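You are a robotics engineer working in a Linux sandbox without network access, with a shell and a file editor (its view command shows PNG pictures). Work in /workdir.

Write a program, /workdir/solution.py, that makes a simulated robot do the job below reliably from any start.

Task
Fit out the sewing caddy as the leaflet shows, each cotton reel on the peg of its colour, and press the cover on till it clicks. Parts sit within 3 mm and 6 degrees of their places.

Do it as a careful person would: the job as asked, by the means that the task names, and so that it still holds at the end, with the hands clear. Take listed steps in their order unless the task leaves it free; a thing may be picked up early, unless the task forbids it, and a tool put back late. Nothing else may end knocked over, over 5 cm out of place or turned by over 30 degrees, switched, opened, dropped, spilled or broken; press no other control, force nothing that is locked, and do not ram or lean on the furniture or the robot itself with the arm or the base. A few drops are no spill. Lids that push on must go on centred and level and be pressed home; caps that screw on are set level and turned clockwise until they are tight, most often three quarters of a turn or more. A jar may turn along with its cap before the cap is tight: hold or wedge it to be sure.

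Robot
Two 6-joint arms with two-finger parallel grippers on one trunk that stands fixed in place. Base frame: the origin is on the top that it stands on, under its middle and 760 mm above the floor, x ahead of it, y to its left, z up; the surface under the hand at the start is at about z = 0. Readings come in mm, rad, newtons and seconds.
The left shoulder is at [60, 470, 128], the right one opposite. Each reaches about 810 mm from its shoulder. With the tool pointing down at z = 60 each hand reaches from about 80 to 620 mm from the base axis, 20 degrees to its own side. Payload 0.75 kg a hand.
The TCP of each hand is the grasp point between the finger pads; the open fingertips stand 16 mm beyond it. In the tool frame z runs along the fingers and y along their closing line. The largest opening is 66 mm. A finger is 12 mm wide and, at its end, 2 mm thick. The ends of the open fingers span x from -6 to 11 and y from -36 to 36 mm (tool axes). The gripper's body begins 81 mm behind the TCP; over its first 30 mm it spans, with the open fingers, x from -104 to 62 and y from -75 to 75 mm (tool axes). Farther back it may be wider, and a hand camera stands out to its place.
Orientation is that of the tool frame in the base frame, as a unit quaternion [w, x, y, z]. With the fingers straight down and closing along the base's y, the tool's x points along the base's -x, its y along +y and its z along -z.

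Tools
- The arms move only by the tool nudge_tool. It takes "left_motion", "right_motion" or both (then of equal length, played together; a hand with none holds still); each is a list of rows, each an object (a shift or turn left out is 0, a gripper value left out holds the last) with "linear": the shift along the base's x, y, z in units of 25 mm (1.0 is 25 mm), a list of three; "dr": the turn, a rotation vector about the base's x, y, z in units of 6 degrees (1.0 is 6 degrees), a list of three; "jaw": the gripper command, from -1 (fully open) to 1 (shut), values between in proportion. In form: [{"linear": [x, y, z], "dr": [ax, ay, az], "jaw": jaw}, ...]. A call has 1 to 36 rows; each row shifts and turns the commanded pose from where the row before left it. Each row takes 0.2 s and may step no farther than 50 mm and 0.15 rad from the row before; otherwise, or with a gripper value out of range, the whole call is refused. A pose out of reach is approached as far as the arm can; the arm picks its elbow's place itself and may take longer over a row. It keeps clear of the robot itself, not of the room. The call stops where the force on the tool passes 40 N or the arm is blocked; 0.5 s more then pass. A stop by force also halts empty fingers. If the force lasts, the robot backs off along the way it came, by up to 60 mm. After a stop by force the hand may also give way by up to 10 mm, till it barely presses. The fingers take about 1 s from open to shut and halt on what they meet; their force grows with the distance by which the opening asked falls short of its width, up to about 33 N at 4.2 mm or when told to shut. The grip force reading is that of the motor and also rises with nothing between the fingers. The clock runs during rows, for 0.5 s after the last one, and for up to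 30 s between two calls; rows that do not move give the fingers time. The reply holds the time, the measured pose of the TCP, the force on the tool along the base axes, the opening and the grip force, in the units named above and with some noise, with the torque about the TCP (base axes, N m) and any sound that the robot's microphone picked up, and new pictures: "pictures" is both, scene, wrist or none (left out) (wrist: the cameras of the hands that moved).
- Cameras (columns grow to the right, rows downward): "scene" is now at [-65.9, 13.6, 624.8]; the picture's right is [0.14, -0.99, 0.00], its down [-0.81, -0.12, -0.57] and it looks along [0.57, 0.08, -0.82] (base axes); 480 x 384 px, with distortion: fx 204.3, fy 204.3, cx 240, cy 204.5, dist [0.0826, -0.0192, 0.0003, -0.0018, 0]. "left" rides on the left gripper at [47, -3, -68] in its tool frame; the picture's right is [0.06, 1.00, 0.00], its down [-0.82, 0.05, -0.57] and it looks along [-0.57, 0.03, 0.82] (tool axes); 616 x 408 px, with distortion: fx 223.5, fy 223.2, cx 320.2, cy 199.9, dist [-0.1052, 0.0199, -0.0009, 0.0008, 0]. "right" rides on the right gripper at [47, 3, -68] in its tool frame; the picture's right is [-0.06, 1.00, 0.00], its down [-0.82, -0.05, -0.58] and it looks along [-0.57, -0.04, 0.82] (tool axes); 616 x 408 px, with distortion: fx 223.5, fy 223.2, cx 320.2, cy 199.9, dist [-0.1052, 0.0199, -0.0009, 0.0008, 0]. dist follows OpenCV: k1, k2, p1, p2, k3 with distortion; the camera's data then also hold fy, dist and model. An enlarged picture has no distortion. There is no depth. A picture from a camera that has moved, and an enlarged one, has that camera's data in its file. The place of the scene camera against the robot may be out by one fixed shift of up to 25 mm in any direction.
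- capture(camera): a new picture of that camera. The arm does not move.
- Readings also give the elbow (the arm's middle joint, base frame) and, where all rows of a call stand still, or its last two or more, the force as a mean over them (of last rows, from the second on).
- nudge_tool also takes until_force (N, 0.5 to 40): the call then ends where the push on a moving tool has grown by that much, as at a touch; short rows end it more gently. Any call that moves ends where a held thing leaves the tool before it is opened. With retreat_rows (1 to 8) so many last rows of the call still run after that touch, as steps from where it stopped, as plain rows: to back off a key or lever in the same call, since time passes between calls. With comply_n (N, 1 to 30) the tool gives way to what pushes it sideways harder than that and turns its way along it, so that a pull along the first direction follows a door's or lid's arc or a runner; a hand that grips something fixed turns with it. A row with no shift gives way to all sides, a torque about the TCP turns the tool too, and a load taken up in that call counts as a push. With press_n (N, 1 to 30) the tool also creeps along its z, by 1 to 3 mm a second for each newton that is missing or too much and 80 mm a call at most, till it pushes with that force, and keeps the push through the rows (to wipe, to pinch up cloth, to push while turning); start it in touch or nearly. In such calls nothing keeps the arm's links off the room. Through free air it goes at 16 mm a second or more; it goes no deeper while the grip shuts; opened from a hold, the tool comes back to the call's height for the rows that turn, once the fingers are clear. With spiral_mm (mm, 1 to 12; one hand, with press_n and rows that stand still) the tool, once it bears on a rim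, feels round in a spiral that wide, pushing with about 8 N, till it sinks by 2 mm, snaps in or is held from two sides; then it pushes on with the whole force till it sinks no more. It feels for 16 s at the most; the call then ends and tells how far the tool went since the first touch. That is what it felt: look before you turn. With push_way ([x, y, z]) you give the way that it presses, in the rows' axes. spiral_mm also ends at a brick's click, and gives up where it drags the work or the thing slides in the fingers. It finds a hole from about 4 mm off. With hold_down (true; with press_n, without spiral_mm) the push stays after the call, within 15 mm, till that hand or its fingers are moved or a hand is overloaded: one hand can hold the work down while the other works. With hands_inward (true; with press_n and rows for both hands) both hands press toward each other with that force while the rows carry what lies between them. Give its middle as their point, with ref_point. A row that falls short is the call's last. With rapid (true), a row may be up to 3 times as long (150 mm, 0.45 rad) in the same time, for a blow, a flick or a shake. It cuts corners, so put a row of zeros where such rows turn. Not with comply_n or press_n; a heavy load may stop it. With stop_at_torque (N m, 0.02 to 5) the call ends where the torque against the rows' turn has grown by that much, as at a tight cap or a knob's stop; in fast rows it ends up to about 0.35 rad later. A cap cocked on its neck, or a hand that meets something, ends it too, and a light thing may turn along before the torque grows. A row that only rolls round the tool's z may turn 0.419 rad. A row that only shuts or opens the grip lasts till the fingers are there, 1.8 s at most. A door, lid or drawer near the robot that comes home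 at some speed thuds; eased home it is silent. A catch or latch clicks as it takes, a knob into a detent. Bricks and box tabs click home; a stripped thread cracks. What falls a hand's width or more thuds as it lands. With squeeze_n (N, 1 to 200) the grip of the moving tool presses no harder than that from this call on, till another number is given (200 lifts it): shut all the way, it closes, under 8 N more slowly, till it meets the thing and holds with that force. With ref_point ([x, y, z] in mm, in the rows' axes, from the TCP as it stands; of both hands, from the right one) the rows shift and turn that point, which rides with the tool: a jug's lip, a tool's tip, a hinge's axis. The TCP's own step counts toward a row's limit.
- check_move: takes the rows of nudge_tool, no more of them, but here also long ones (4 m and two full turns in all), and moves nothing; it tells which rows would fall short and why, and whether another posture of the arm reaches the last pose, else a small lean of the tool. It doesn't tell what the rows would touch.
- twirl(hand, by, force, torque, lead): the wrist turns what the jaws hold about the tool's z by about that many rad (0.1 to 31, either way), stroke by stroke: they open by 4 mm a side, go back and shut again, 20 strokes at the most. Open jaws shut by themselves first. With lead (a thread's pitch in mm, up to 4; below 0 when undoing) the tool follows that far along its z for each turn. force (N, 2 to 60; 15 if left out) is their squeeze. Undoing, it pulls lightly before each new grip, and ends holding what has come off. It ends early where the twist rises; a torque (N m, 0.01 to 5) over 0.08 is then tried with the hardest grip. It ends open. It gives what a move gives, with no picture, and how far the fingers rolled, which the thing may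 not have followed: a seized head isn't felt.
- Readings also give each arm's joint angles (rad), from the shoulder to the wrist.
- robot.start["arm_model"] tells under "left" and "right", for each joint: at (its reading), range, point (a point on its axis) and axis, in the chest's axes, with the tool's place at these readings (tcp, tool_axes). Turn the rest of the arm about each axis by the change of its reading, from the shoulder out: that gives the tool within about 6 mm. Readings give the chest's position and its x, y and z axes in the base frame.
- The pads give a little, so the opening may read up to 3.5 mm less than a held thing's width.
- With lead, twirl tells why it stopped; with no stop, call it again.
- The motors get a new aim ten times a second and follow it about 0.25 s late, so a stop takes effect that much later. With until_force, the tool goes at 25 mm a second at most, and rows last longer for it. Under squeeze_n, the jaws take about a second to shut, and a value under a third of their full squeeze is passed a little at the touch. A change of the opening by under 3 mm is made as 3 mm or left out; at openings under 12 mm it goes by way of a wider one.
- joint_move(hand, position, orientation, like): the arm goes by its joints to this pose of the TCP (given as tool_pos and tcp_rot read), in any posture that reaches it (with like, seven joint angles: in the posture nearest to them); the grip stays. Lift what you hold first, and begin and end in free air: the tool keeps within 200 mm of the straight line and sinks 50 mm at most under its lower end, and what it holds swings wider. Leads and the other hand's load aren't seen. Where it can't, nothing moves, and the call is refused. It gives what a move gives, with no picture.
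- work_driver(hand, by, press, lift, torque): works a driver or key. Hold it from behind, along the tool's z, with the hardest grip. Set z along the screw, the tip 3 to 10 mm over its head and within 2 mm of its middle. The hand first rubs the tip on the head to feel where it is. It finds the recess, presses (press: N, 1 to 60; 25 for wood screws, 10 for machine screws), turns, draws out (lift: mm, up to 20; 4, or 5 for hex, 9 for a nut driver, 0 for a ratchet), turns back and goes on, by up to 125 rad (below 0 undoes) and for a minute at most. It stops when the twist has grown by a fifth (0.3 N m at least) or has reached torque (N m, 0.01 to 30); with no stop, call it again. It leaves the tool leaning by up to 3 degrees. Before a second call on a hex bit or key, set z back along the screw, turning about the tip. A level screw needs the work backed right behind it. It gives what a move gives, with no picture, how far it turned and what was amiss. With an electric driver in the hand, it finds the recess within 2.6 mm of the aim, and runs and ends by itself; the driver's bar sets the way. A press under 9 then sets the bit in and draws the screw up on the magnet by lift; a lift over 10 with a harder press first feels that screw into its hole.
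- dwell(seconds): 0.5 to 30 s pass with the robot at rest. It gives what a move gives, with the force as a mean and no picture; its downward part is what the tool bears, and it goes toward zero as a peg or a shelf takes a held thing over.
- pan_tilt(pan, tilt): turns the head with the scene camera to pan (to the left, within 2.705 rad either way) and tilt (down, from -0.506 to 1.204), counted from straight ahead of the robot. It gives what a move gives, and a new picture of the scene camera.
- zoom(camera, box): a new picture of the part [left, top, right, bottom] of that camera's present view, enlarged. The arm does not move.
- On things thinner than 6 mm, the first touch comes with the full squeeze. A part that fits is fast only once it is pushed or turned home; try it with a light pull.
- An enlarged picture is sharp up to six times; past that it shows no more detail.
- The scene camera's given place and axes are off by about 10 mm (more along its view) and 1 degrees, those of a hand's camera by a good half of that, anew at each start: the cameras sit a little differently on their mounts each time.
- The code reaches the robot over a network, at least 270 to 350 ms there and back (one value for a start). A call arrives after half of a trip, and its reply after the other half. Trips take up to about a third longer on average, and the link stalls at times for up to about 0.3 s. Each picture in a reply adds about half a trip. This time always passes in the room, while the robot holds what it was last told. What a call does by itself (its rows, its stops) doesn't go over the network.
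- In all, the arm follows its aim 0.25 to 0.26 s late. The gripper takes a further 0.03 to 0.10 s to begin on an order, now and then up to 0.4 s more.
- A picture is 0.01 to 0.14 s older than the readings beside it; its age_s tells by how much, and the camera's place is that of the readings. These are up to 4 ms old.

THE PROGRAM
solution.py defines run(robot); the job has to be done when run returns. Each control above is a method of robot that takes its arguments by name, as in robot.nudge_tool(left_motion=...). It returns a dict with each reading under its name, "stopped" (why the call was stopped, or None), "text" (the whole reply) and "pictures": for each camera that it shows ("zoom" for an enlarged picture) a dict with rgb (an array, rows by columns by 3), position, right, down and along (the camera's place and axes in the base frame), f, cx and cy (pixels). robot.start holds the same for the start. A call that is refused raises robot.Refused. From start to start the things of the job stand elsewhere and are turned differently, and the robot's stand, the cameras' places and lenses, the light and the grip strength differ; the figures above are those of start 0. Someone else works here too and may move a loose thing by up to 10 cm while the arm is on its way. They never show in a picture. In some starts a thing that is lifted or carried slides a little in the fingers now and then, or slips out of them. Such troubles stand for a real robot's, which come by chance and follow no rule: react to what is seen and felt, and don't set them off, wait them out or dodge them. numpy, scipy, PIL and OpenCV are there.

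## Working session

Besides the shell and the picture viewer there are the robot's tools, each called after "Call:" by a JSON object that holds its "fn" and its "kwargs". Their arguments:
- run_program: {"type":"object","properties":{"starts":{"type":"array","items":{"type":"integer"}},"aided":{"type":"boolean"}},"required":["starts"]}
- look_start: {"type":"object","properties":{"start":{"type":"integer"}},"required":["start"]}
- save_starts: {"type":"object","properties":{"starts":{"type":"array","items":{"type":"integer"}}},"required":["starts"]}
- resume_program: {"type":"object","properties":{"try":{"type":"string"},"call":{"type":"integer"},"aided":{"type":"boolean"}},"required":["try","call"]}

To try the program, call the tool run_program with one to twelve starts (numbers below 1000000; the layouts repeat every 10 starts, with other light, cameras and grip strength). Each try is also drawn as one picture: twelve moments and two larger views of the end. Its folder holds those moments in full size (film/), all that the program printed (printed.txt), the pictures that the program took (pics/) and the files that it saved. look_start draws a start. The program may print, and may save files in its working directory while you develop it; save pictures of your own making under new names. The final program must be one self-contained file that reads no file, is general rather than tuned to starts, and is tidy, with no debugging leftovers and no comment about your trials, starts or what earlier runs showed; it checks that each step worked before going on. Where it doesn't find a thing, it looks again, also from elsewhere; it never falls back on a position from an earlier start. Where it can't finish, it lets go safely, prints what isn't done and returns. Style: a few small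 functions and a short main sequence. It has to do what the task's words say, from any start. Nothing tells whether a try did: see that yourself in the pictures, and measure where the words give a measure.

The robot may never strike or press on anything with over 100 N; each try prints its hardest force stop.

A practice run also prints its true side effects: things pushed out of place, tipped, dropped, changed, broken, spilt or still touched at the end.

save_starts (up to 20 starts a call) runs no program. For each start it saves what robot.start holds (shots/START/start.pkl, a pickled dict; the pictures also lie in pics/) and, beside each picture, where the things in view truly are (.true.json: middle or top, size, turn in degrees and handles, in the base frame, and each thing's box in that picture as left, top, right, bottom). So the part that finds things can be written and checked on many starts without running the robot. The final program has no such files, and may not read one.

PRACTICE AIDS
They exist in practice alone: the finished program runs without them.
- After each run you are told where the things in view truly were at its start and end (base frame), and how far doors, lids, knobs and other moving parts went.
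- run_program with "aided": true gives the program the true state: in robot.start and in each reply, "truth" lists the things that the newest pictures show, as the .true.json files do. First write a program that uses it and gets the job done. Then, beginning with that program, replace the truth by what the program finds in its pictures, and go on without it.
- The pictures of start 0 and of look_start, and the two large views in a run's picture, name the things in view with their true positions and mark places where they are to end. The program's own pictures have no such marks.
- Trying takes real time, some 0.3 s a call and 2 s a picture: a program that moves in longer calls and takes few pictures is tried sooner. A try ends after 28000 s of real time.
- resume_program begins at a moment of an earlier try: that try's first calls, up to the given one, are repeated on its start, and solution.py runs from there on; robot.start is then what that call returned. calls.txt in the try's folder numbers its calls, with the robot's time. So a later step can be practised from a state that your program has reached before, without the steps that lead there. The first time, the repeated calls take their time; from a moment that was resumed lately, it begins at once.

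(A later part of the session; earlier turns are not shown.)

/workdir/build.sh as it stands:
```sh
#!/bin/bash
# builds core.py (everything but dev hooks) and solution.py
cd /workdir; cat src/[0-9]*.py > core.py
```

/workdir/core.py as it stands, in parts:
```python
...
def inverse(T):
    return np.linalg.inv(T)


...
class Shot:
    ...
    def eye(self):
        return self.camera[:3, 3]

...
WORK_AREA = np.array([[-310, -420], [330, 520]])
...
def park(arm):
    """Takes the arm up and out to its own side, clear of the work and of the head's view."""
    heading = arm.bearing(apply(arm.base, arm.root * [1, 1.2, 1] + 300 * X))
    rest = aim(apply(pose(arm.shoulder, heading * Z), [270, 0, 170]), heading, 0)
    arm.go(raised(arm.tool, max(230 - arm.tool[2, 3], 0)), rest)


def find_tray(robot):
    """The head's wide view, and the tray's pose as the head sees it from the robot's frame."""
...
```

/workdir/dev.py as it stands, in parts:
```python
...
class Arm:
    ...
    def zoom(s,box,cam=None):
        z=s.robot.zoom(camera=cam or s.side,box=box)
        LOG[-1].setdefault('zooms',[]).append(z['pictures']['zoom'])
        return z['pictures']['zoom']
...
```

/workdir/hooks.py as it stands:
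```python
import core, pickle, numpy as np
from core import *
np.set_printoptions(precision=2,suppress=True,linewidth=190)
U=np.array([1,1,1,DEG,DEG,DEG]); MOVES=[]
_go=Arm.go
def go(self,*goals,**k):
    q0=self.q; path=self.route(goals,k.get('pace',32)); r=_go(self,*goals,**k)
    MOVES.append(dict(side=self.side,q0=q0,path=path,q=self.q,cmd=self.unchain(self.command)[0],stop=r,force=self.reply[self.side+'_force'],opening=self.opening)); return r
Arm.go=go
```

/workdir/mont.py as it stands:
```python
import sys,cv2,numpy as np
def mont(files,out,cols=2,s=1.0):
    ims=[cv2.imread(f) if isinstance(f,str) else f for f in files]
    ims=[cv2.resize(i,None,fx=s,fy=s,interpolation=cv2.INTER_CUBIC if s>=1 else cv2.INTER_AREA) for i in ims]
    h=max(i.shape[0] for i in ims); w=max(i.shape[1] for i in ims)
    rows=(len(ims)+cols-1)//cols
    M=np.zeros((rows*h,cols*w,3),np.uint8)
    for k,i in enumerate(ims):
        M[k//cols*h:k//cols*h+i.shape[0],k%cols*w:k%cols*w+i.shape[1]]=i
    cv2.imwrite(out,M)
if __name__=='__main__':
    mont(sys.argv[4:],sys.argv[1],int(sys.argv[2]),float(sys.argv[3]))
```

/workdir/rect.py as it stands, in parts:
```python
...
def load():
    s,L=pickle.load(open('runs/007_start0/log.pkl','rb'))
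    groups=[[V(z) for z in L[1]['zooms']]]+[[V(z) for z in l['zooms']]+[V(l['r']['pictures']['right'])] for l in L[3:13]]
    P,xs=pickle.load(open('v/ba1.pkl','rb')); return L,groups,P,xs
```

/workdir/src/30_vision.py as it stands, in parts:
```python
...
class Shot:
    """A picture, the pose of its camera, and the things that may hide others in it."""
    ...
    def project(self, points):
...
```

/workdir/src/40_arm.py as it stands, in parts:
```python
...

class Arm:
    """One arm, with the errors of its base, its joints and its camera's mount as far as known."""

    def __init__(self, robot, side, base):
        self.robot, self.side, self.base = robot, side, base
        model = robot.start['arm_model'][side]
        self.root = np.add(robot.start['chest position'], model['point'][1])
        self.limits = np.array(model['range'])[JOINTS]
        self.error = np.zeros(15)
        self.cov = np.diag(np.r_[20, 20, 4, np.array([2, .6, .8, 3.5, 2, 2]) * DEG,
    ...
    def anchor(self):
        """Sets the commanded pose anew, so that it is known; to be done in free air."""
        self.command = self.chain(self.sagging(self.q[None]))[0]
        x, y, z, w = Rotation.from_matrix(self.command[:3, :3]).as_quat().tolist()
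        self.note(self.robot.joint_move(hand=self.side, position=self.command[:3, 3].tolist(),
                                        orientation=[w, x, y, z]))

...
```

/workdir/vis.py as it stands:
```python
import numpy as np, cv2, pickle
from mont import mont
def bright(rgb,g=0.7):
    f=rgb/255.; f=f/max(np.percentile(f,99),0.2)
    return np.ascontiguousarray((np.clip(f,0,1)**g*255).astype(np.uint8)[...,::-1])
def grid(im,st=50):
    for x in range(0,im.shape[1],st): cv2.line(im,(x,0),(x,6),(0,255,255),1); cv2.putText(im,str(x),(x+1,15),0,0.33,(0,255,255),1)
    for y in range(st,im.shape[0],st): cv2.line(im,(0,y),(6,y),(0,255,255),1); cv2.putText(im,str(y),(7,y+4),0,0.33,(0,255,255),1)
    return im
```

View /workdir/v/a.png

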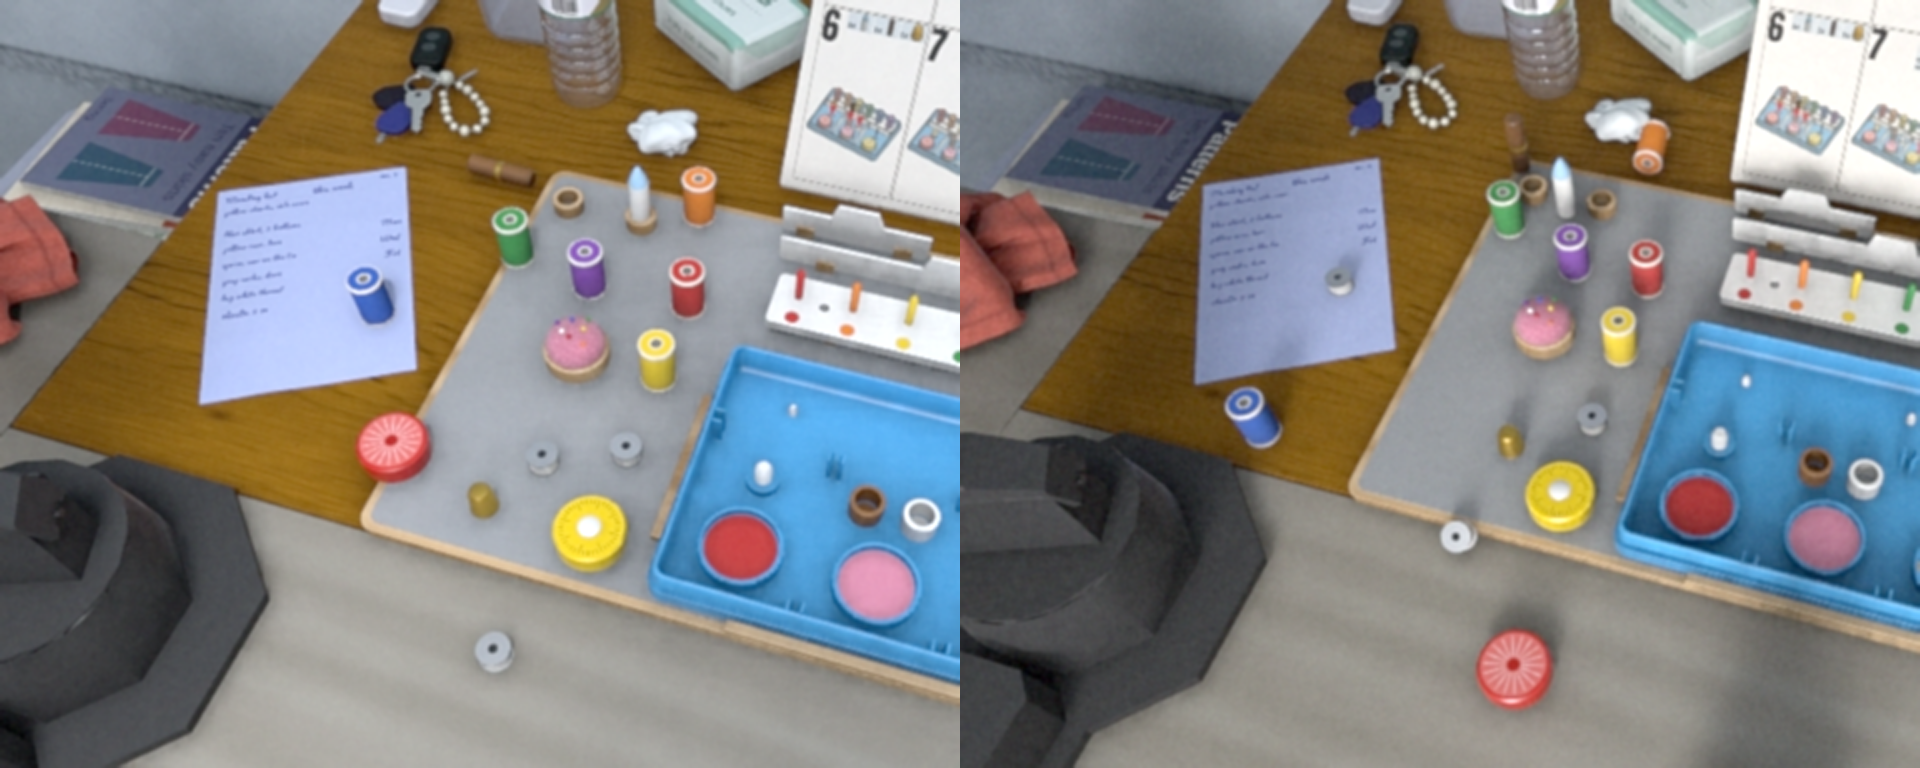

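```bash
cd /workdir && ls runs/004_start1/pics; for f in runs/004_start1/pics/00[2345]*.json; do echo $f; cat $f; echo; done; cat runs/004_start1/calls.txt | cut -c1-200
```

```text
000_left.json
000_left.png
000_right.json
000_right.png
000_scene.json
000_scene.png
002_scene.json
002_scene.png
003_zoom.json
003_zoom.png
004_zoom.json
004_zoom.png
runs/004_start1/pics/002_scene.json
{"position": [-72.6, 26.9, 621.1], "right": [0.2941, -0.9558, 0.0], "down": [-0.8039, -0.2474, -0.5409], "along": [0.517, 0.1591, -0.8411], "f": 211.5, "cx": 240.0, "cy": 204.5, "fy": 211.6, "dist": [0.0826, -0.0192, 0.0003, -0.0018, 0], "model": "radial", "age_s": 0.026}
runs/004_start1/pics/003_zoom.json
{"position": [-72.6, 26.9, 621.2], "right": [0.2942, -0.9557, 0.0], "down": [-0.8038, -0.2475, -0.5409], "along": [0.517, 0.1592, -0.8411], "f": 510.8, "cx": 360.7, "cy": 203.7, "age_s": 0.014}
runs/004_start1/pics/004_zoom.json
{"position": [-72.6, 26.9, 621.2], "right": [0.2942, -0.9557, 0.0], "down": [-0.8038, -0.2475, -0.5409], "along": [0.517, 0.1592, -0.8411], "f": 464.2, "cx": 70.6, "cy": 157.3, "age_s": 0.038}
1 3.5 s nudge_tool
2 5.1 s pan_tilt
3 5.7 s zoom
4 6.2 s zoom
```

```bash
cd /workdir && python - <<'EOF'
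import re
s=open('src/40_arm.py').read()
s=s.replace('''class Arm:
    """One arm''','''def mosaic(robot, head, points):
    """A sharp picture of all the points in the head's view, pieced together from enlarged ones."""
    pixels, tile = np.clip(head.project(points), 0, head.size), head.size // 6
    low, high = pixels.min(axis=0), pixels.max(axis=0)
    low, high = np.minimum(low, head.size - tile), np.maximum(high - tile, 0)
    counts = np.ceil(abs(high - low) / (.85 * tile)).astype(int) + 1
    pictures = [robot.zoom(camera='scene', box=[int(v) for v in np.r_[corner, corner + tile]])['pictures']['zoom']
                for corner in itertools.product(*map(np.linspace, low, high, counts))]
    f = 5.5 * head.f[0]
    scales = np.array([[f / p['f']] for p in pictures])
    corners = -scales * [(p['cx'], p['cy']) for p in pictures]
    origin = corners.min(axis=0)
    size = tuple(((corners + scales * head.size).max(axis=0) - origin).astype(int))
    ramps = [np.minimum(np.arange(1, n + 1), np.arange(n, 0, -1)) for n in head.size[::-1]]
    weight, total = np.float32(np.minimum.outer(*ramps))[..., None], 1e-6
    for picture, scale, corner in zip(pictures, scales, corners):
        warp = np.c_[scale * np.eye(2), corner - origin + (scale - 1) / 2]
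        total = total + cv2.warpAffine(np.dstack([picture['rgb'] * weight, weight]), warp, size)
    whole = {'rgb': total[..., :3] / total[..., 3:], 'f': f, 'cx': -origin[0], 'cy': -origin[1]}
    return Shot(whole, head.camera)


class Arm:
    """One arm''')
open('src/40_arm.py','w').write(s)
EOF
./build.sh; cat > solution.py <<'EOF'
import sys; sys.path.insert(0,'/workdir')
from hooks import *
def run(robot):
    arms = [Arm(robot, side, np.eye(4)) for side in ('left', 'right')]
    for arm in arms:
        arm.anchor()
        park(arm)
    head, tray = find_tray(robot)
    head.camera = inverse(tray) @ head.camera
    pts=np.array([(x,y,z) for x in np.linspace(*WORK_AREA[:,0],5) for y in np.linspace(*WORK_AREA[:,1],5) for z in (0,60)])
    m=mosaic(robot,head,pts)
    print(m.size)
    cv2.imwrite('mosaic.png',m.rgb[...,::-1].astype(np.uint8))
    pickle.dump((head,m),open('m.pkl','wb'))
EOF
```

```text
(no output)
```

Call:
{"fn": "run_program", "kwargs": {"starts": [3]}}

```text
start 3: the program ran to its end; ended at 25 s after 30 calls; force stops 0; side effects: none; picture: runs/012_start3/film.png
truly, at the start (base frame, mm): reel rack middle [408.0, 15.0, 35.0], turned -90.0 degrees; red cotton reel middle [392.0, 192.0, 29.0], turned -90.0 degrees; orange cotton reel middle [539.0, 234.0, 12.0], turned 97.0 degrees; yellow cotton reel middle [325.0, 192.0, 29.0], turned -90.0 degrees; green cotton reel middle [421.0, 318.0, 29.0], turned 86.0 degrees; blue cotton reel middle [193.0, 421.0, 20.0], turned 156.0 degrees; purple cotton reel middle [392.0, 252.0, 29.0], turned -90.0 degrees; long divider middle [460.0, 15.0, 27.0], turned -90.0 degrees; short divider middle [490.0, 90.0, 27.0], turned -90.0 degrees; short divider middle [490.0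, -60.0, 27.0], turned -90.0 degrees; needle wheel middle [77.0, 181.0, 9.0], turned -176.0 degrees; tape measure middle [195.0, 192.0, 18.0], turned -90.0 degrees; pin cushion middle [325.0, 252.0, 25.0], turned -90.0 degrees; brass thimble middle [226.0, 241.0, 20.0], turned 109.0 degrees; white bobbin middle [333.0, 428.0, 6.0], turned 124.0 degrees; white bobbin middle [152.0, 249.0, 10.0], turned 84.0 degrees
truly, at the end (base frame, mm): reel rack middle [408.0, 15.0, 35.0], turned -90.0 degrees; red cotton reel middle [392.0, 192.0, 29.0], turned -90.0 degrees; orange cotton reel middle [539.0, 234.0, 12.0], turned 97.0 degrees; yellow cotton reel middle [325.0, 192.0, 29.0], turned -90.0 degrees; green cotton reel middle [421.0, 318.0, 29.0], turned 86.0 degrees; blue cotton reel middle [193.0, 421.0, 20.0], turned 156.0 degrees; purple cotton reel middle [392.0, 252.0, 29.0], turned -90.0 degrees; long divider middle [460.0, 15.0, 27.0], turned -90.0 degrees; short divider middle [490.0, 90.0, 27.0], turned -90.0 degrees; short divider middle [490.0, -60.0, 27.0], turned -90.0 degrees; needle wheel middle [77.0, 181.0, 9.0], turned -176.0 degrees; tape measure middle [195.0, 192.0, 18.0], turned -90.0 degrees; pin cushion middle [325.0, 252.0, 25.0], turned -90.0 degrees; brass thimble middle [226.0, 241.0, 20.0], turned 109.0 degrees; white bobbin middle [333.0, 428.0, 6.0], turned 124.0 degrees; white bobbin middle [152.0, 249.0, 10.0], turned 84.0 degrees
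tray 0.9269882659713168 711 [280.44  20.57  -4.03  -0.01   0.01   0.02]
[1900 1152]
```

View /workdir/runs/012_start3/mosaic.png

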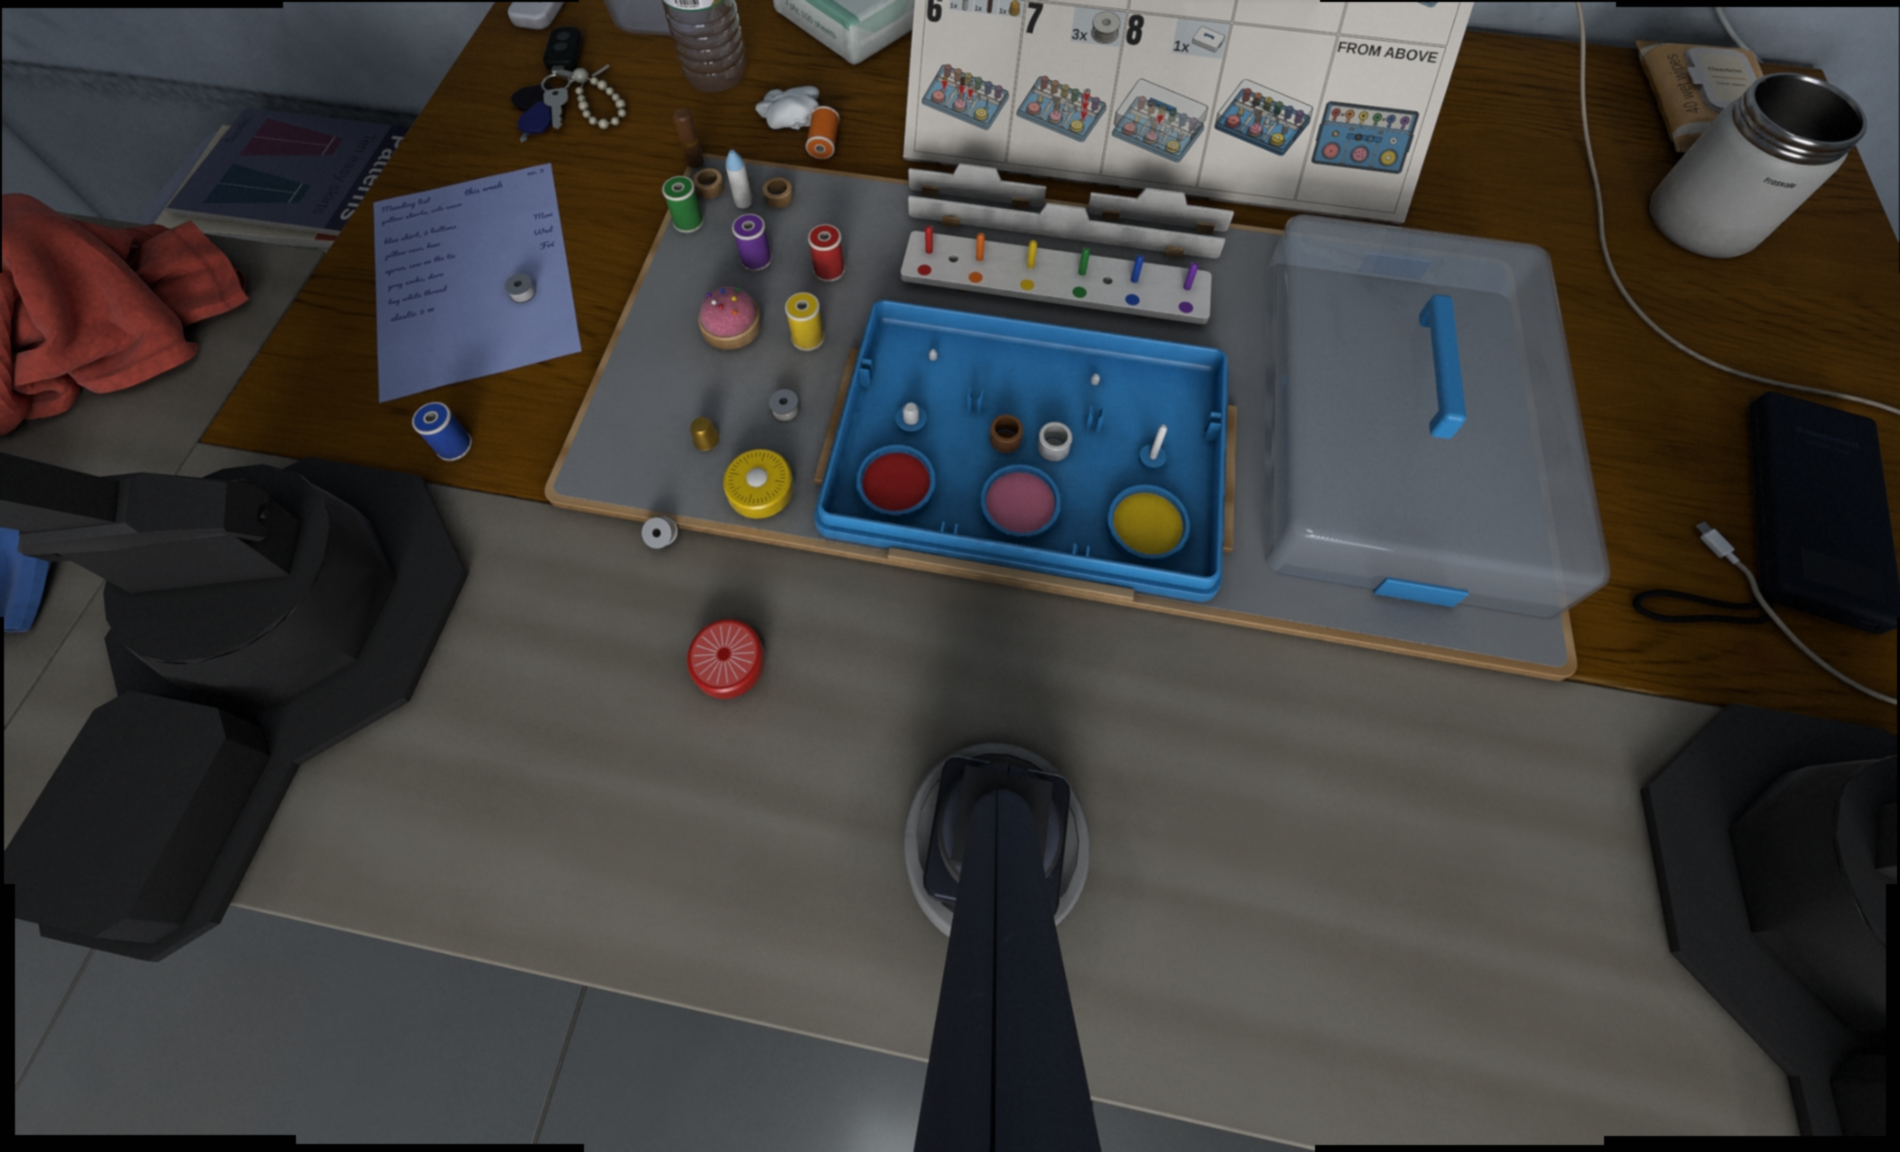

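Call:
{"fn": "run_program", "kwargs": {"starts": [20,21,22,24,25,26,27,28,29]}}

```text
start 20: the program ran to its end; ended at 33 s after 41 calls; force stops 0; side effects: none; picture: runs/013_start20/film.png
truly, at the start (base frame, mm): reel rack middle [458.0, 15.0, 35.0], turned -90.0 degrees; red cotton reel middle [442.0, 192.0, 29.0], turned -90.0 degrees; orange cotton reel middle [507.0, 223.0, 29.0], turned 43.0 degrees; yellow cotton reel middle [375.0, 192.0, 29.0], turned -90.0 degrees; green cotton reel middle [481.0, 375.0, 12.0], turned -177.0 degrees; blue cotton reel middle [103.0, 253.0, 20.0], turned 7.0 degrees; purple cotton reel middle [442.0, 252.0, 29.0], turned -90.0 degrees; long divider middle [510.0, 15.0, 27.0], turned -90.0 degrees; short divider middle [540.0, 90.0, 27.0], turned -90.0 degrees; short divider middle [540.0, -60.0, 27.0], turned -90.0 degrees; needle wheel middle [391.0, 382.0, 9.0], turned -170.0 degrees; tape measure middle [245.0, 192.0, 18.0], turned -90.0 degrees; pin cushion middle [366.0, 247.0, 25.0], turned 162.0 degrees; brass thimble middle [245.0, 252.0, 20.0], turned -90.0 degrees; white bobbin middle [235.0, 411.0, 6.0], turned -21.0 degrees; white bobbin middle [306.0, 228.0, 15.0], turned 15.0 degrees
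truly, at the end (base frame, mm): reel rack middle [458.0, 15.0, 35.0], turned -90.0 degrees; red cotton reel middle [442.0, 192.0, 29.0], turned -90.0 degrees; orange cotton reel middle [507.0, 223.0, 29.0], turned 43.0 degrees; yellow cotton reel middle [375.0, 192.0, 29.0], turned -90.0 degrees; green cotton reel middle [481.0, 375.0, 12.0], turned -177.0 degrees; blue cotton reel middle [103.0, 253.0, 20.0], turned 7.0 degrees; purple cotton reel middle [442.0, 252.0, 29.0], turned -90.0 degrees; long divider middle [510.0, 15.0, 27.0], turned -90.0 degrees; short divider middle [540.0, 90.0, 27.0], turned -90.0 degrees; short divider middle [540.0, -60.0, 27.0], turned -90.0 degrees; needle wheel middle [391.0, 382.0, 9.0], turned -170.0 degrees; tape measure middle [245.0, 192.0, 18.0], turned -90.0 degrees; pin cushion middle [366.0, 247.0, 25.0], turned 162.0 degrees; brass thimble middle [245.0, 252.0, 20.0], turned -90.0 degrees; white bobbin middle [235.0, 411.0, 6.0], turned -21.0 degrees; white bobbin middle [306.0, 228.0, 15.0], turned 15.0 degrees
tray 0.8898847631241997 695 [308.34   6.85  24.57  -0.     0.    -0.01]
[2331 1421]

start 21: the program ran to its end; ended at 30 s after 41 calls; force stops 0; side effects: none; picture: runs/013_start21/film.png
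truly, at the start (base frame, mm): reel rack middle [408.0, 15.0, 35.0], turned -90.0 degrees; red cotton reel middle [392.0, 192.0, 29.0], turned -90.0 degrees; orange cotton reel middle [482.0, 212.0, 29.0], turned 153.0 degrees; yellow cotton reel middle [325.0, 192.0, 29.0], turned -90.0 degrees; green cotton reel middle [401.0, 330.0, 29.0], turned -116.0 degrees; blue cotton reel middle [325.0, 410.0, 20.0], turned 87.0 degrees; purple cotton reel middle [388.0, 267.0, 29.0], turned 32.0 degrees; long divider middle [460.0, 15.0, 27.0], turned -90.0 degrees; short divider middle [490.0, 90.0, 27.0], turned -90.0 degrees; short divider middle [490.0, -60.0, 27.0], turned -90.0 degrees; needle wheel middle [216.0, 337.0, 18.0], turned -78.0 degrees; tape measure middle [195.0, 192.0, 18.0], turned -90.0 degrees; pin cushion middle [325.0, 252.0, 25.0], turned -90.0 degrees; brass thimble middle [197.0, 266.0, 20.0], turned 128.0 degrees; white bobbin middle [110.0, 221.0, 6.0], turned -19.0 degrees; white bobbin middle [238.0, 242.0, 15.0], turned 40.0 degrees
truly, at the end (base frame, mm): reel rack middle [408.0, 15.0, 35.0], turned -90.0 degrees; red cotton reel middle [392.0, 192.0, 29.0], turned -90.0 degrees; orange cotton reel middle [482.0, 212.0, 29.0], turned 153.0 degrees; yellow cotton reel middle [325.0, 192.0, 29.0], turned -90.0 degrees; green cotton reel middle [401.0, 330.0, 29.0], turned -116.0 degrees; blue cotton reel middle [325.0, 410.0, 20.0], turned 87.0 degrees; purple cotton reel middle [388.0, 267.0, 29.0], turned 32.0 degrees; long divider middle [460.0, 15.0, 27.0], turned -90.0 degrees; short divider middle [490.0, 90.0, 27.0], turned -90.0 degrees; short divider middle [490.0, -60.0, 27.0], turned -90.0 degrees; needle wheel middle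 [216.0, 337.0, 18.0], turned -78.0 degrees; tape measure middle [195.0, 192.0, 18.0], turned -90.0 degrees; pin cushion middle [325.0, 252.0, 25.0], turned -90.0 degrees; brass thimble middle [197.0, 266.0, 20.0], turned 128.0 degrees; white bobbin middle [110.0, 221.0, 6.0], turned -19.0 degrees; white bobbin middle [238.0, 242.0, 15.0], turned 40.0 degrees
tray 0.9002624671916011 686 [262.88  32.43  29.11   0.01   0.01   0.  ]
[2502 1488]

start 22: the program ran to its end; ended at 26 s after 36 calls; force stops 0; side effects: none; picture: runs/013_start22/film.png
truly, at the start (base frame, mm): reel rack middle [408.0, 65.0, 35.0], turned -90.0 degrees; red cotton reel middle [392.0, 242.0, 29.0], turned -90.0 degrees; orange cotton reel middle [491.0, 266.0, 29.0], turned 14.0 degrees; yellow cotton reel middle [325.0, 242.0, 29.0], turned -90.0 degrees; green cotton reel middle [416.0, 419.0, 12.0], turned -176.0 degrees; blue cotton reel middle [348.0, 365.0, 29.0], turned 33.0 degrees; purple cotton reel middle [377.0, 319.0, 29.0], turned 66.0 degrees; long divider middle [460.0, 65.0, 27.0], turned -90.0 degrees; short divider middle [490.0, 140.0, 27.0], turned -90.0 degrees; short divider middle [490.0, -10.0, 27.0], turned -90.0 degrees; needle wheel middle [58.0, 222.0, 9.0], turned 55.0 degrees; tape measure middle [195.0, 242.0, 18.0], turned -90.0 degrees; pin cushion middle [325.0, 302.0, 25.0], turned -90.0 degrees; brass thimble middle [195.0, 302.0, 20.0], turned -90.0 degrees; white bobbin middle [206.0, 455.0, 6.0], turned -126.0 degrees; white bobbin middle [256.0, 293.0, 15.0], turned -80.0 degrees
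truly, at the end (base frame, mm): reel rack middle [408.0, 65.0, 35.0], turned -90.0 degrees; red cotton reel middle [392.0, 242.0, 29.0], turned -90.0 degrees; orange cotton reel middle [491.0, 266.0, 29.0], turned 14.0 degrees; yellow cotton reel middle [325.0, 242.0, 29.0], turned -90.0 degrees; green cotton reel middle [416.0, 419.0, 12.0], turned -176.0 degrees; blue cotton reel middle [348.0, 365.0, 29.0], turned 33.0 degrees; purple cotton reel middle [377.0, 319.0, 29.0], turned 66.0 degrees; long divider middle [460.0, 65.0, 27.0], turned -90.0 degrees; short divider middle [490.0, 140.0, 27.0], turned -90.0 degrees; short divider middle [490.0, -10.0, 27.0], turned -90.0 degrees; needle wheel middle [58.0, 222.0, 9.0], turned 55.0 degrees; tape measure middle [195.0, 242.0, 18.0], turned -90.0 degrees; pin cushion middle [325.0, 302.0, 25.0], turned -90.0 degrees; brass thimble middle [195.0, 302.0, 20.0], turned -90.0 degrees; white bobbin middle [206.0, 455.0, 6.0], turned -126.0 degrees; white bobbin middle [256.0, 293.0, 15.0], turned -80.0 degrees
tray 0.9380764163372859 712 [280.36  76.41  -2.03   0.    -0.01   0.01]
[2099 1324]

start 24: the program ran to its end; ended at 24 s after 26 calls; force stops 0; side effects: none; picture: runs/013_start24/film.png
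truly, at the start (base frame, mm): reel rack middle [458.0, 15.0, 35.0], turned -90.0 degrees; red cotton reel middle [442.0, 192.0, 29.0], turned -90.0 degrees; orange cotton reel middle [540.0, 187.0, 29.0], turned 139.0 degrees; yellow cotton reel middle [375.0, 192.0, 29.0], turned -90.0 degrees; green cotton reel middle [482.0, 369.0, 12.0], turned 4.0 degrees; blue cotton reel middle [119.0, 167.0, 20.0], turned -22.0 degrees; purple cotton reel middle [442.0, 252.0, 29.0], turned -90.0 degrees; long divider middle [510.0, 15.0, 27.0], turned -90.0 degrees; short divider middle [540.0, 90.0, 27.0], turned -90.0 degrees; short divider middle [540.0, -60.0, 27.0], turned -90.0 degrees; needle wheel middle [219.0, 442.0, 9.0], turned -12.0 degrees; tape measure middle [217.0, 201.0, 18.0], turned -175.0 degrees; pin cushion middle [375.0, 252.0, 25.0], turned -90.0 degrees; brass thimble middle [310.0, 229.0, 20.0], turned 70.0 degrees; white bobbin middle [245.0, 356.0, 6.0], turned 141.0 degrees; white bobbin middle [304.0, 263.0, 15.0], turned 1.0 degrees
truly, at the end (base frame, mm): reel rack middle [458.0, 15.0, 35.0], turned -90.0 degrees; red cotton reel middle [442.0, 192.0, 29.0], turned -90.0 degrees; orange cotton reel middle [540.0, 187.0, 29.0], turned 139.0 degrees; yellow cotton reel middle [375.0, 192.0, 29.0], turned -90.0 degrees; green cotton reel middle [482.0, 369.0, 12.0], turned 4.0 degrees; blue cotton reel middle [119.0, 167.0, 20.0], turned -22.0 degrees; purple cotton reel middle [442.0, 252.0, 29.0], turned -90.0 degrees; long divider middle [510.0, 15.0, 27.0], turned -90.0 degrees; short divider middle [540.0, 90.0, 27.0], turned -90.0 degrees; short divider middle [540.0, -60.0, 27.0], turned -90.0 degrees; needle wheel middle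 [219.0, 442.0, 9.0], turned -12.0 degrees; tape measure middle [217.0, 201.0, 18.0], turned -175.0 degrees; pin cushion middle [375.0, 252.0, 25.0], turned -90.0 degrees; brass thimble middle [310.0, 229.0, 20.0], turned 70.0 degrees; white bobbin middle [245.0, 356.0, 6.0], turned 141.0 degrees; white bobbin middle [304.0, 263.0, 15.0], turned 1.0 degrees
tray 0.8416988416988417 654 [319.49   1.84  -0.71  -0.01   0.    -0.02]
[1813 1131]

start 25: the program ran to its end; ended at 23 s after 30 calls; force stops 0; side effects: none; picture: runs/013_start25/film.png
truly, at the start (base frame, mm): reel rack middle [458.0, 15.0, 35.0], turned -90.0 degrees; red cotton reel middle [442.0, 192.0, 29.0], turned -90.0 degrees; orange cotton reel middle [529.0, 211.0, 29.0], turned 4.0 degrees; yellow cotton reel middle [576.0, 211.0, 20.0], turned 91.0 degrees; green cotton reel middle [415.0, 295.0, 29.0], turned -76.0 degrees; blue cotton reel middle [286.0, 390.0, 20.0], turned -55.0 degrees; purple cotton reel middle [442.0, 252.0, 29.0], turned -90.0 degrees; long divider middle [510.0, 15.0, 27.0], turned -90.0 degrees; short divider middle [540.0, 90.0, 27.0], turned -90.0 degrees; short divider middle [540.0, -60.0, 27.0], turned -90.0 degrees; needle wheel middle [386.0, 396.0, 9.0], turned -160.0 degrees; tape measure middle [245.0, 192.0, 18.0], turned -90.0 degrees; pin cushion middle [332.0, 250.0, 25.0], turned -126.0 degrees; brass thimble middle [226.0, 268.0, 20.0], turned -90.0 degrees; white bobbin middle [211.0, 423.0, 6.0], turned -105.0 degrees; white bobbin middle [196.0, 199.0, 6.0], turned 124.0 degrees
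truly, at the end (base frame, mm): reel rack middle [458.0, 15.0, 35.0], turned -90.0 degrees; red cotton reel middle [442.0, 192.0, 29.0], turned -90.0 degrees; orange cotton reel middle [529.0, 211.0, 29.0], turned 4.0 degrees; yellow cotton reel middle [576.0, 211.0, 20.0], turned 91.0 degrees; green cotton reel middle [415.0, 295.0, 29.0], turned -76.0 degrees; blue cotton reel middle [286.0, 390.0, 20.0], turned -55.0 degrees; purple cotton reel middle [442.0, 252.0, 29.0], turned -90.0 degrees; long divider middle [510.0, 15.0, 27.0], turned -90.0 degrees; short divider middle [540.0, 90.0, 27.0], turned -90.0 degrees; short divider middle [540.0, -60.0, 27.0], turned -90.0 degrees; needle wheel middle [386.0, 396.0, 9.0], turned -160.0 degrees; tape measure middle [245.0, 192.0, 18.0], turned -90.0 degrees; pin cushion middle [332.0, 250.0, 25.0], turned -126.0 degrees; brass thimble middle [226.0, 268.0, 20.0], turned -90.0 degrees; white bobbin middle [211.0, 423.0, 6.0], turned -105.0 degrees; white bobbin middle [196.0, 199.0, 6.0], turned 124.0 degrees
tray 0.741222366710013 570 [317.3   19.38  10.08   0.    -0.02  -0.01]
[1943 1205]

start 26: the program ran to its end; ended at 30 s after 41 calls; force stops 0; side effects: none; picture: runs/013_start26/film.png
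truly, at the start (base frame, mm): reel rack middle [458.0, 15.0, 35.0], turned -90.0 degrees; red cotton reel middle [442.0, 192.0, 29.0], turned -90.0 degrees; orange cotton reel middle [510.0, 192.0, 29.0], turned -90.0 degrees; yellow cotton reel middle [375.0, 192.0, 29.0], turned -90.0 degrees; green cotton reel middle [473.0, 361.0, 12.0], turned 0.0 degrees; blue cotton reel middle [237.0, 426.0, 20.0], turned 80.0 degrees; purple cotton reel middle [476.0, 263.0, 29.0], turned 82.0 degrees; long divider middle [510.0, 15.0, 27.0], turned -90.0 degrees; short divider middle [540.0, 90.0, 27.0], turned -90.0 degrees; short divider middle [540.0, -60.0, 27.0], turned -90.0 degrees; needle wheel middle [400.0, 420.0, 9.0], turned -55.0 degrees; tape measure middle [245.0, 192.0, 18.0], turned -90.0 degrees; pin cushion middle [375.0, 252.0, 25.0], turned -90.0 degrees; brass thimble middle [245.0, 252.0, 20.0], turned -90.0 degrees; white bobbin middle [81.0, 207.0, 6.0], turned 64.0 degrees; white bobbin middle [304.0, 239.0, 15.0], turned 119.0 degrees
truly, at the end (base frame, mm): reel rack middle [458.0, 15.0, 35.0], turned -90.0 degrees; red cotton reel middle [442.0, 192.0, 29.0], turned -90.0 degrees; orange cotton reel middle [510.0, 192.0, 29.0], turned -90.0 degrees; yellow cotton reel middle [375.0, 192.0, 29.0], turned -90.0 degrees; green cotton reel middle [473.0, 361.0, 12.0], turned 0.0 degrees; blue cotton reel middle [237.0, 426.0, 20.0], turned 80.0 degrees; purple cotton reel middle [476.0, 263.0, 29.0], turned 82.0 degrees; long divider middle [510.0, 15.0, 27.0], turned -90.0 degrees; short divider middle [540.0, 90.0, 27.0], turned -90.0 degrees; short divider middle [540.0, -60.0, 27.0], turned -90.0 degrees; needle wheel middle [400.0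, 420.0, 9.0], turned -55.0 degrees; tape measure middle [245.0, 192.0, 18.0], turned -90.0 degrees; pin cushion middle [375.0, 252.0, 25.0], turned -90.0 degrees; brass thimble middle [245.0, 252.0, 20.0], turned -90.0 degrees; white bobbin middle [81.0, 207.0, 6.0], turned 64.0 degrees; white bobbin middle [304.0, 239.0, 15.0], turned 119.0 degrees
tray 0.890038809831824 688 [324.29  35.54  11.14   0.01  -0.01   0.02]
[2494 1501]

start 27: the program ran to its end; ended at 30 s after 41 calls; force stops 0; side effects: none; picture: runs/013_start27/film.png
truly, at the start (base frame, mm): reel rack middle [458.0, 15.0, 35.0], turned -90.0 degrees; red cotton reel middle [442.0, 192.0, 29.0], turned -90.0 degrees; orange cotton reel middle [508.0, 174.0, 29.0], turned -41.0 degrees; yellow cotton reel middle [375.0, 192.0, 29.0], turned -90.0 degrees; green cotton reel middle [586.0, 302.0, 12.0], turned -90.0 degrees; blue cotton reel middle [406.0, 388.0, 20.0], turned 49.0 degrees; purple cotton reel middle [457.0, 273.0, 29.0], turned 123.0 degrees; long divider middle [510.0, 15.0, 27.0], turned -90.0 degrees; short divider middle [540.0, 90.0, 27.0], turned -90.0 degrees; short divider middle [540.0, -60.0, 27.0], turned -90.0 degrees; needle wheel middle [158.0, 182.0, 9.0], turned 3.0 degrees; tape measure middle [245.0, 192.0, 18.0], turned -90.0 degrees; pin cushion middle [375.0, 252.0, 25.0], turned -90.0 degrees; brass thimble middle [245.0, 252.0, 20.0], turned -90.0 degrees; white bobbin middle [231.0, 347.0, 11.0], turned 51.0 degrees; white bobbin middle [310.0, 252.0, 15.0], turned -90.0 degrees
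truly, at the end (base frame, mm): reel rack middle [458.0, 15.0, 35.0], turned -90.0 degrees; red cotton reel middle [442.0, 192.0, 29.0], turned -90.0 degrees; orange cotton reel middle [508.0, 174.0, 29.0], turned -41.0 degrees; yellow cotton reel middle [375.0, 192.0, 29.0], turned -90.0 degrees; green cotton reel middle [586.0, 302.0, 12.0], turned -90.0 degrees; blue cotton reel middle [406.0, 388.0, 20.0], turned 49.0 degrees; purple cotton reel middle [457.0, 273.0, 29.0], turned 123.0 degrees; long divider middle [510.0, 15.0, 27.0], turned -90.0 degrees; short divider middle [540.0, 90.0, 27.0], turned -90.0 degrees; short divider middle [540.0, -60.0, 27.0], turned -90.0 degrees; needle wheel middle [158.0, 182.0, 9.0], turned 3.0 degrees; tape measure middle [245.0, 192.0, 18.0], turned -90.0 degrees; pin cushion middle [375.0, 252.0, 25.0], turned -90.0 degrees; brass thimble middle [245.0, 252.0, 20.0], turned -90.0 degrees; white bobbin middle [231.0, 347.0, 11.0], turned 51.0 degrees; white bobbin middle [310.0, 252.0, 15.0], turned -90.0 degrees
tray 0.8850129198966409 685 [304.63  24.55  17.37  -0.01   0.02   0.01]
[2223 1315]

start 28: the program ran to its end; ended at 31 s after 41 calls; force stops 0; side effects: none; picture: runs/013_start28/film.png
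truly, at the start (base frame, mm): reel rack middle [458.0, 15.0, 35.0], turned -90.0 degrees; red cotton reel middle [442.0, 192.0, 29.0], turned -90.0 degrees; orange cotton reel middle [574.0, 199.0, 20.0], turned 134.0 degrees; yellow cotton reel middle [375.0, 192.0, 29.0], turned -90.0 degrees; green cotton reel middle [460.0, 300.0, 29.0], turned -17.0 degrees; blue cotton reel middle [69.0, 219.0, 20.0], turned 10.0 degrees; purple cotton reel middle [458.0, 241.0, 29.0], turned -38.0 degrees; long divider middle [510.0, 15.0, 27.0], turned -90.0 degrees; short divider middle [540.0, 90.0, 27.0], turned -90.0 degrees; short divider middle [540.0, -60.0, 27.0], turned -90.0 degrees; needle wheel middle [265.0, 328.0, 18.0], turned 3.0 degrees; tape measure middle [245.0, 192.0, 18.0], turned -90.0 degrees; pin cushion middle [380.0, 268.0, 25.0], turned -58.0 degrees; brass thimble middle [195.0, 186.0, 11.0], turned 154.0 degrees; white bobbin middle [408.0, 386.0, 6.0], turned -168.0 degrees; white bobbin middle [260.0, 240.0, 15.0], turned -79.0 degrees
truly, at the end (base frame, mm): reel rack middle [458.0, 15.0, 35.0], turned -90.0 degrees; red cotton reel middle [442.0, 192.0, 29.0], turned -90.0 degrees; orange cotton reel middle [574.0, 199.0, 20.0], turned 134.0 degrees; yellow cotton reel middle [375.0, 192.0, 29.0], turned -90.0 degrees; green cotton reel middle [460.0, 300.0, 29.0], turned -17.0 degrees; blue cotton reel middle [69.0, 219.0, 20.0], turned 10.0 degrees; purple cotton reel middle [458.0, 241.0, 29.0], turned -38.0 degrees; long divider middle [510.0, 15.0, 27.0], turned -90.0 degrees; short divider middle [540.0, 90.0, 27.0], turned -90.0 degrees; short divider middle [540.0, -60.0, 27.0], turned -90.0 degrees; needle wheel middle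 [265.0, 328.0, 18.0], turned 3.0 degrees; tape measure middle [245.0, 192.0, 18.0], turned -90.0 degrees; pin cushion middle [380.0, 268.0, 25.0], turned -58.0 degrees; brass thimble middle [195.0, 186.0, 11.0], turned 154.0 degrees; white bobbin middle [408.0, 386.0, 6.0], turned -168.0 degrees; white bobbin middle [260.0, 240.0, 15.0], turned -79.0 degrees
tray 0.88 682 [324.33  19.16  25.25   0.01  -0.     0.01]
[2421 1446]

start 29: the program ran to its end; ended at 31 s after 41 calls; force stops 0; side effects: none; picture: runs/013_start29/film.png
truly, at the start (base frame, mm): reel rack middle [458.0, 15.0, 35.0], turned -90.0 degrees; red cotton reel middle [442.0, 192.0, 29.0], turned -90.0 degrees; orange cotton reel middle [510.0, 192.0, 29.0], turned -90.0 degrees; yellow cotton reel middle [375.0, 192.0, 29.0], turned -90.0 degrees; green cotton reel middle [487.0, 325.0, 29.0], turned 169.0 degrees; blue cotton reel middle [347.0, 413.0, 20.0], turned -15.0 degrees; purple cotton reel middle [430.0, 239.0, 29.0], turned -174.0 degrees; long divider middle [510.0, 15.0, 27.0], turned -90.0 degrees; short divider middle [540.0, 90.0, 27.0], turned -90.0 degrees; short divider middle [540.0, -60.0, 27.0], turned -90.0 degrees; needle wheel middle [244.0, 345.0, 16.0], turned 32.0 degrees; tape measure middle [194.0, 196.0, 14.0], turned -170.0 degrees; pin cushion middle [375.0, 252.0, 25.0], turned -90.0 degrees; brass thimble middle [245.0, 252.0, 20.0], turned -90.0 degrees; white bobbin middle [311.0, 349.0, 10.0], turned 84.0 degrees; white bobbin middle [296.0, 227.0, 15.0], turned -168.0 degrees
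truly, at the end (base frame, mm): reel rack middle [458.0, 15.0, 35.0], turned -90.0 degrees; red cotton reel middle [442.0, 192.0, 29.0], turned -90.0 degrees; orange cotton reel middle [510.0, 192.0, 29.0], turned -90.0 degrees; yellow cotton reel middle [375.0, 192.0, 29.0], turned -90.0 degrees; green cotton reel middle [487.0, 325.0, 29.0], turned 169.0 degrees; blue cotton reel middle [347.0, 413.0, 20.0], turned -15.0 degrees; purple cotton reel middle [430.0, 239.0, 29.0], turned -174.0 degrees; long divider middle [510.0, 15.0, 27.0], turned -90.0 degrees; short divider middle [540.0, 90.0, 27.0], turned -90.0 degrees; short divider middle [540.0, -60.0, 27.0], turned -90.0 degrees; needle wheel middle [244.0, 345.0, 16.0], turned 32.0 degrees; tape measure middle [194.0, 196.0, 14.0], turned -170.0 degrees; pin cushion middle [375.0, 252.0, 25.0], turned -90.0 degrees; brass thimble middle [245.0, 252.0, 20.0], turned -90.0 degrees; white bobbin middle [311.0, 349.0, 10.0], turned 84.0 degrees; white bobbin middle [296.0, 227.0, 15.0], turned -168.0 degrees
tray 0.8839634941329857 678 [284.73  28.53   7.18   0.     0.02   0.01]
[2455 1472]
```

```bash
cd /workdir && cat > old2.py <<'EOF'
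from tools import *
L=[]
for k in range(10):
    d='runs/012_start3' if k==3 else f'runs/013_start2{k}'
    head,m=pickle.load(open(d+'/m.pkl','rb')); L.append(m); print(k,head.f,m.size,m.eye)
pickle.dump(L,open('v/mos.pkl','wb'))
ims=[]
for k,m in enumerate(L):
    u=m.project(np.array([(x,y,0) for x in (-270,310) for y in (130,440)],float)); a=np.maximum(u.min(0),0).astype(int); b=u.max(0).astype(int)
    im=bright(m.rgb[a[1]:b[1],a[0]:b[0]]); im=cv2.resize(im,None,fx=560/im.shape[0],fy=560/im.shape[0],interpolation=cv2.INTER_AREA)[:,:560]; cv2.putText(im,str(k),(3,24),0,1,(0,255,255),2); ims.append(im)
mont(ims[:6],'v/a.png',3,1); mont(ims[6:],'v/b.png',2,1)
EOF
python old2.py
```

```text
0 [220.3 220.4] [2331 1421] [-381.65    6.46  594.67]
1 [228.9 229. ] [2502 1488] [-337.63   -8.95  589.53]
2 [208.1 208.1] [2099 1324] [-343.46  -54.22  627.53]
3 [181.6 181.7] [1900 1152] [-356.5    -1.68  622.02]
4 [180.7 180.8] [1813 1131] [-390.8     3.02  621.45]
5 [192.6 192.7] [1943 1205] [-374.52   -2.09  619.12]
6 [249.3 249.4] [2494 1501] [-387.12   -3.62  615.06]
7 [211.5 211.5] [2223 1315] [-384.38   -7.24  597.78]
8 [234.1 234.2] [2421 1446] [-393.4     4.28  596.71]
9 [232.2 232.3] [2455 1472] [-367.5    -5.82  606.65]
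```

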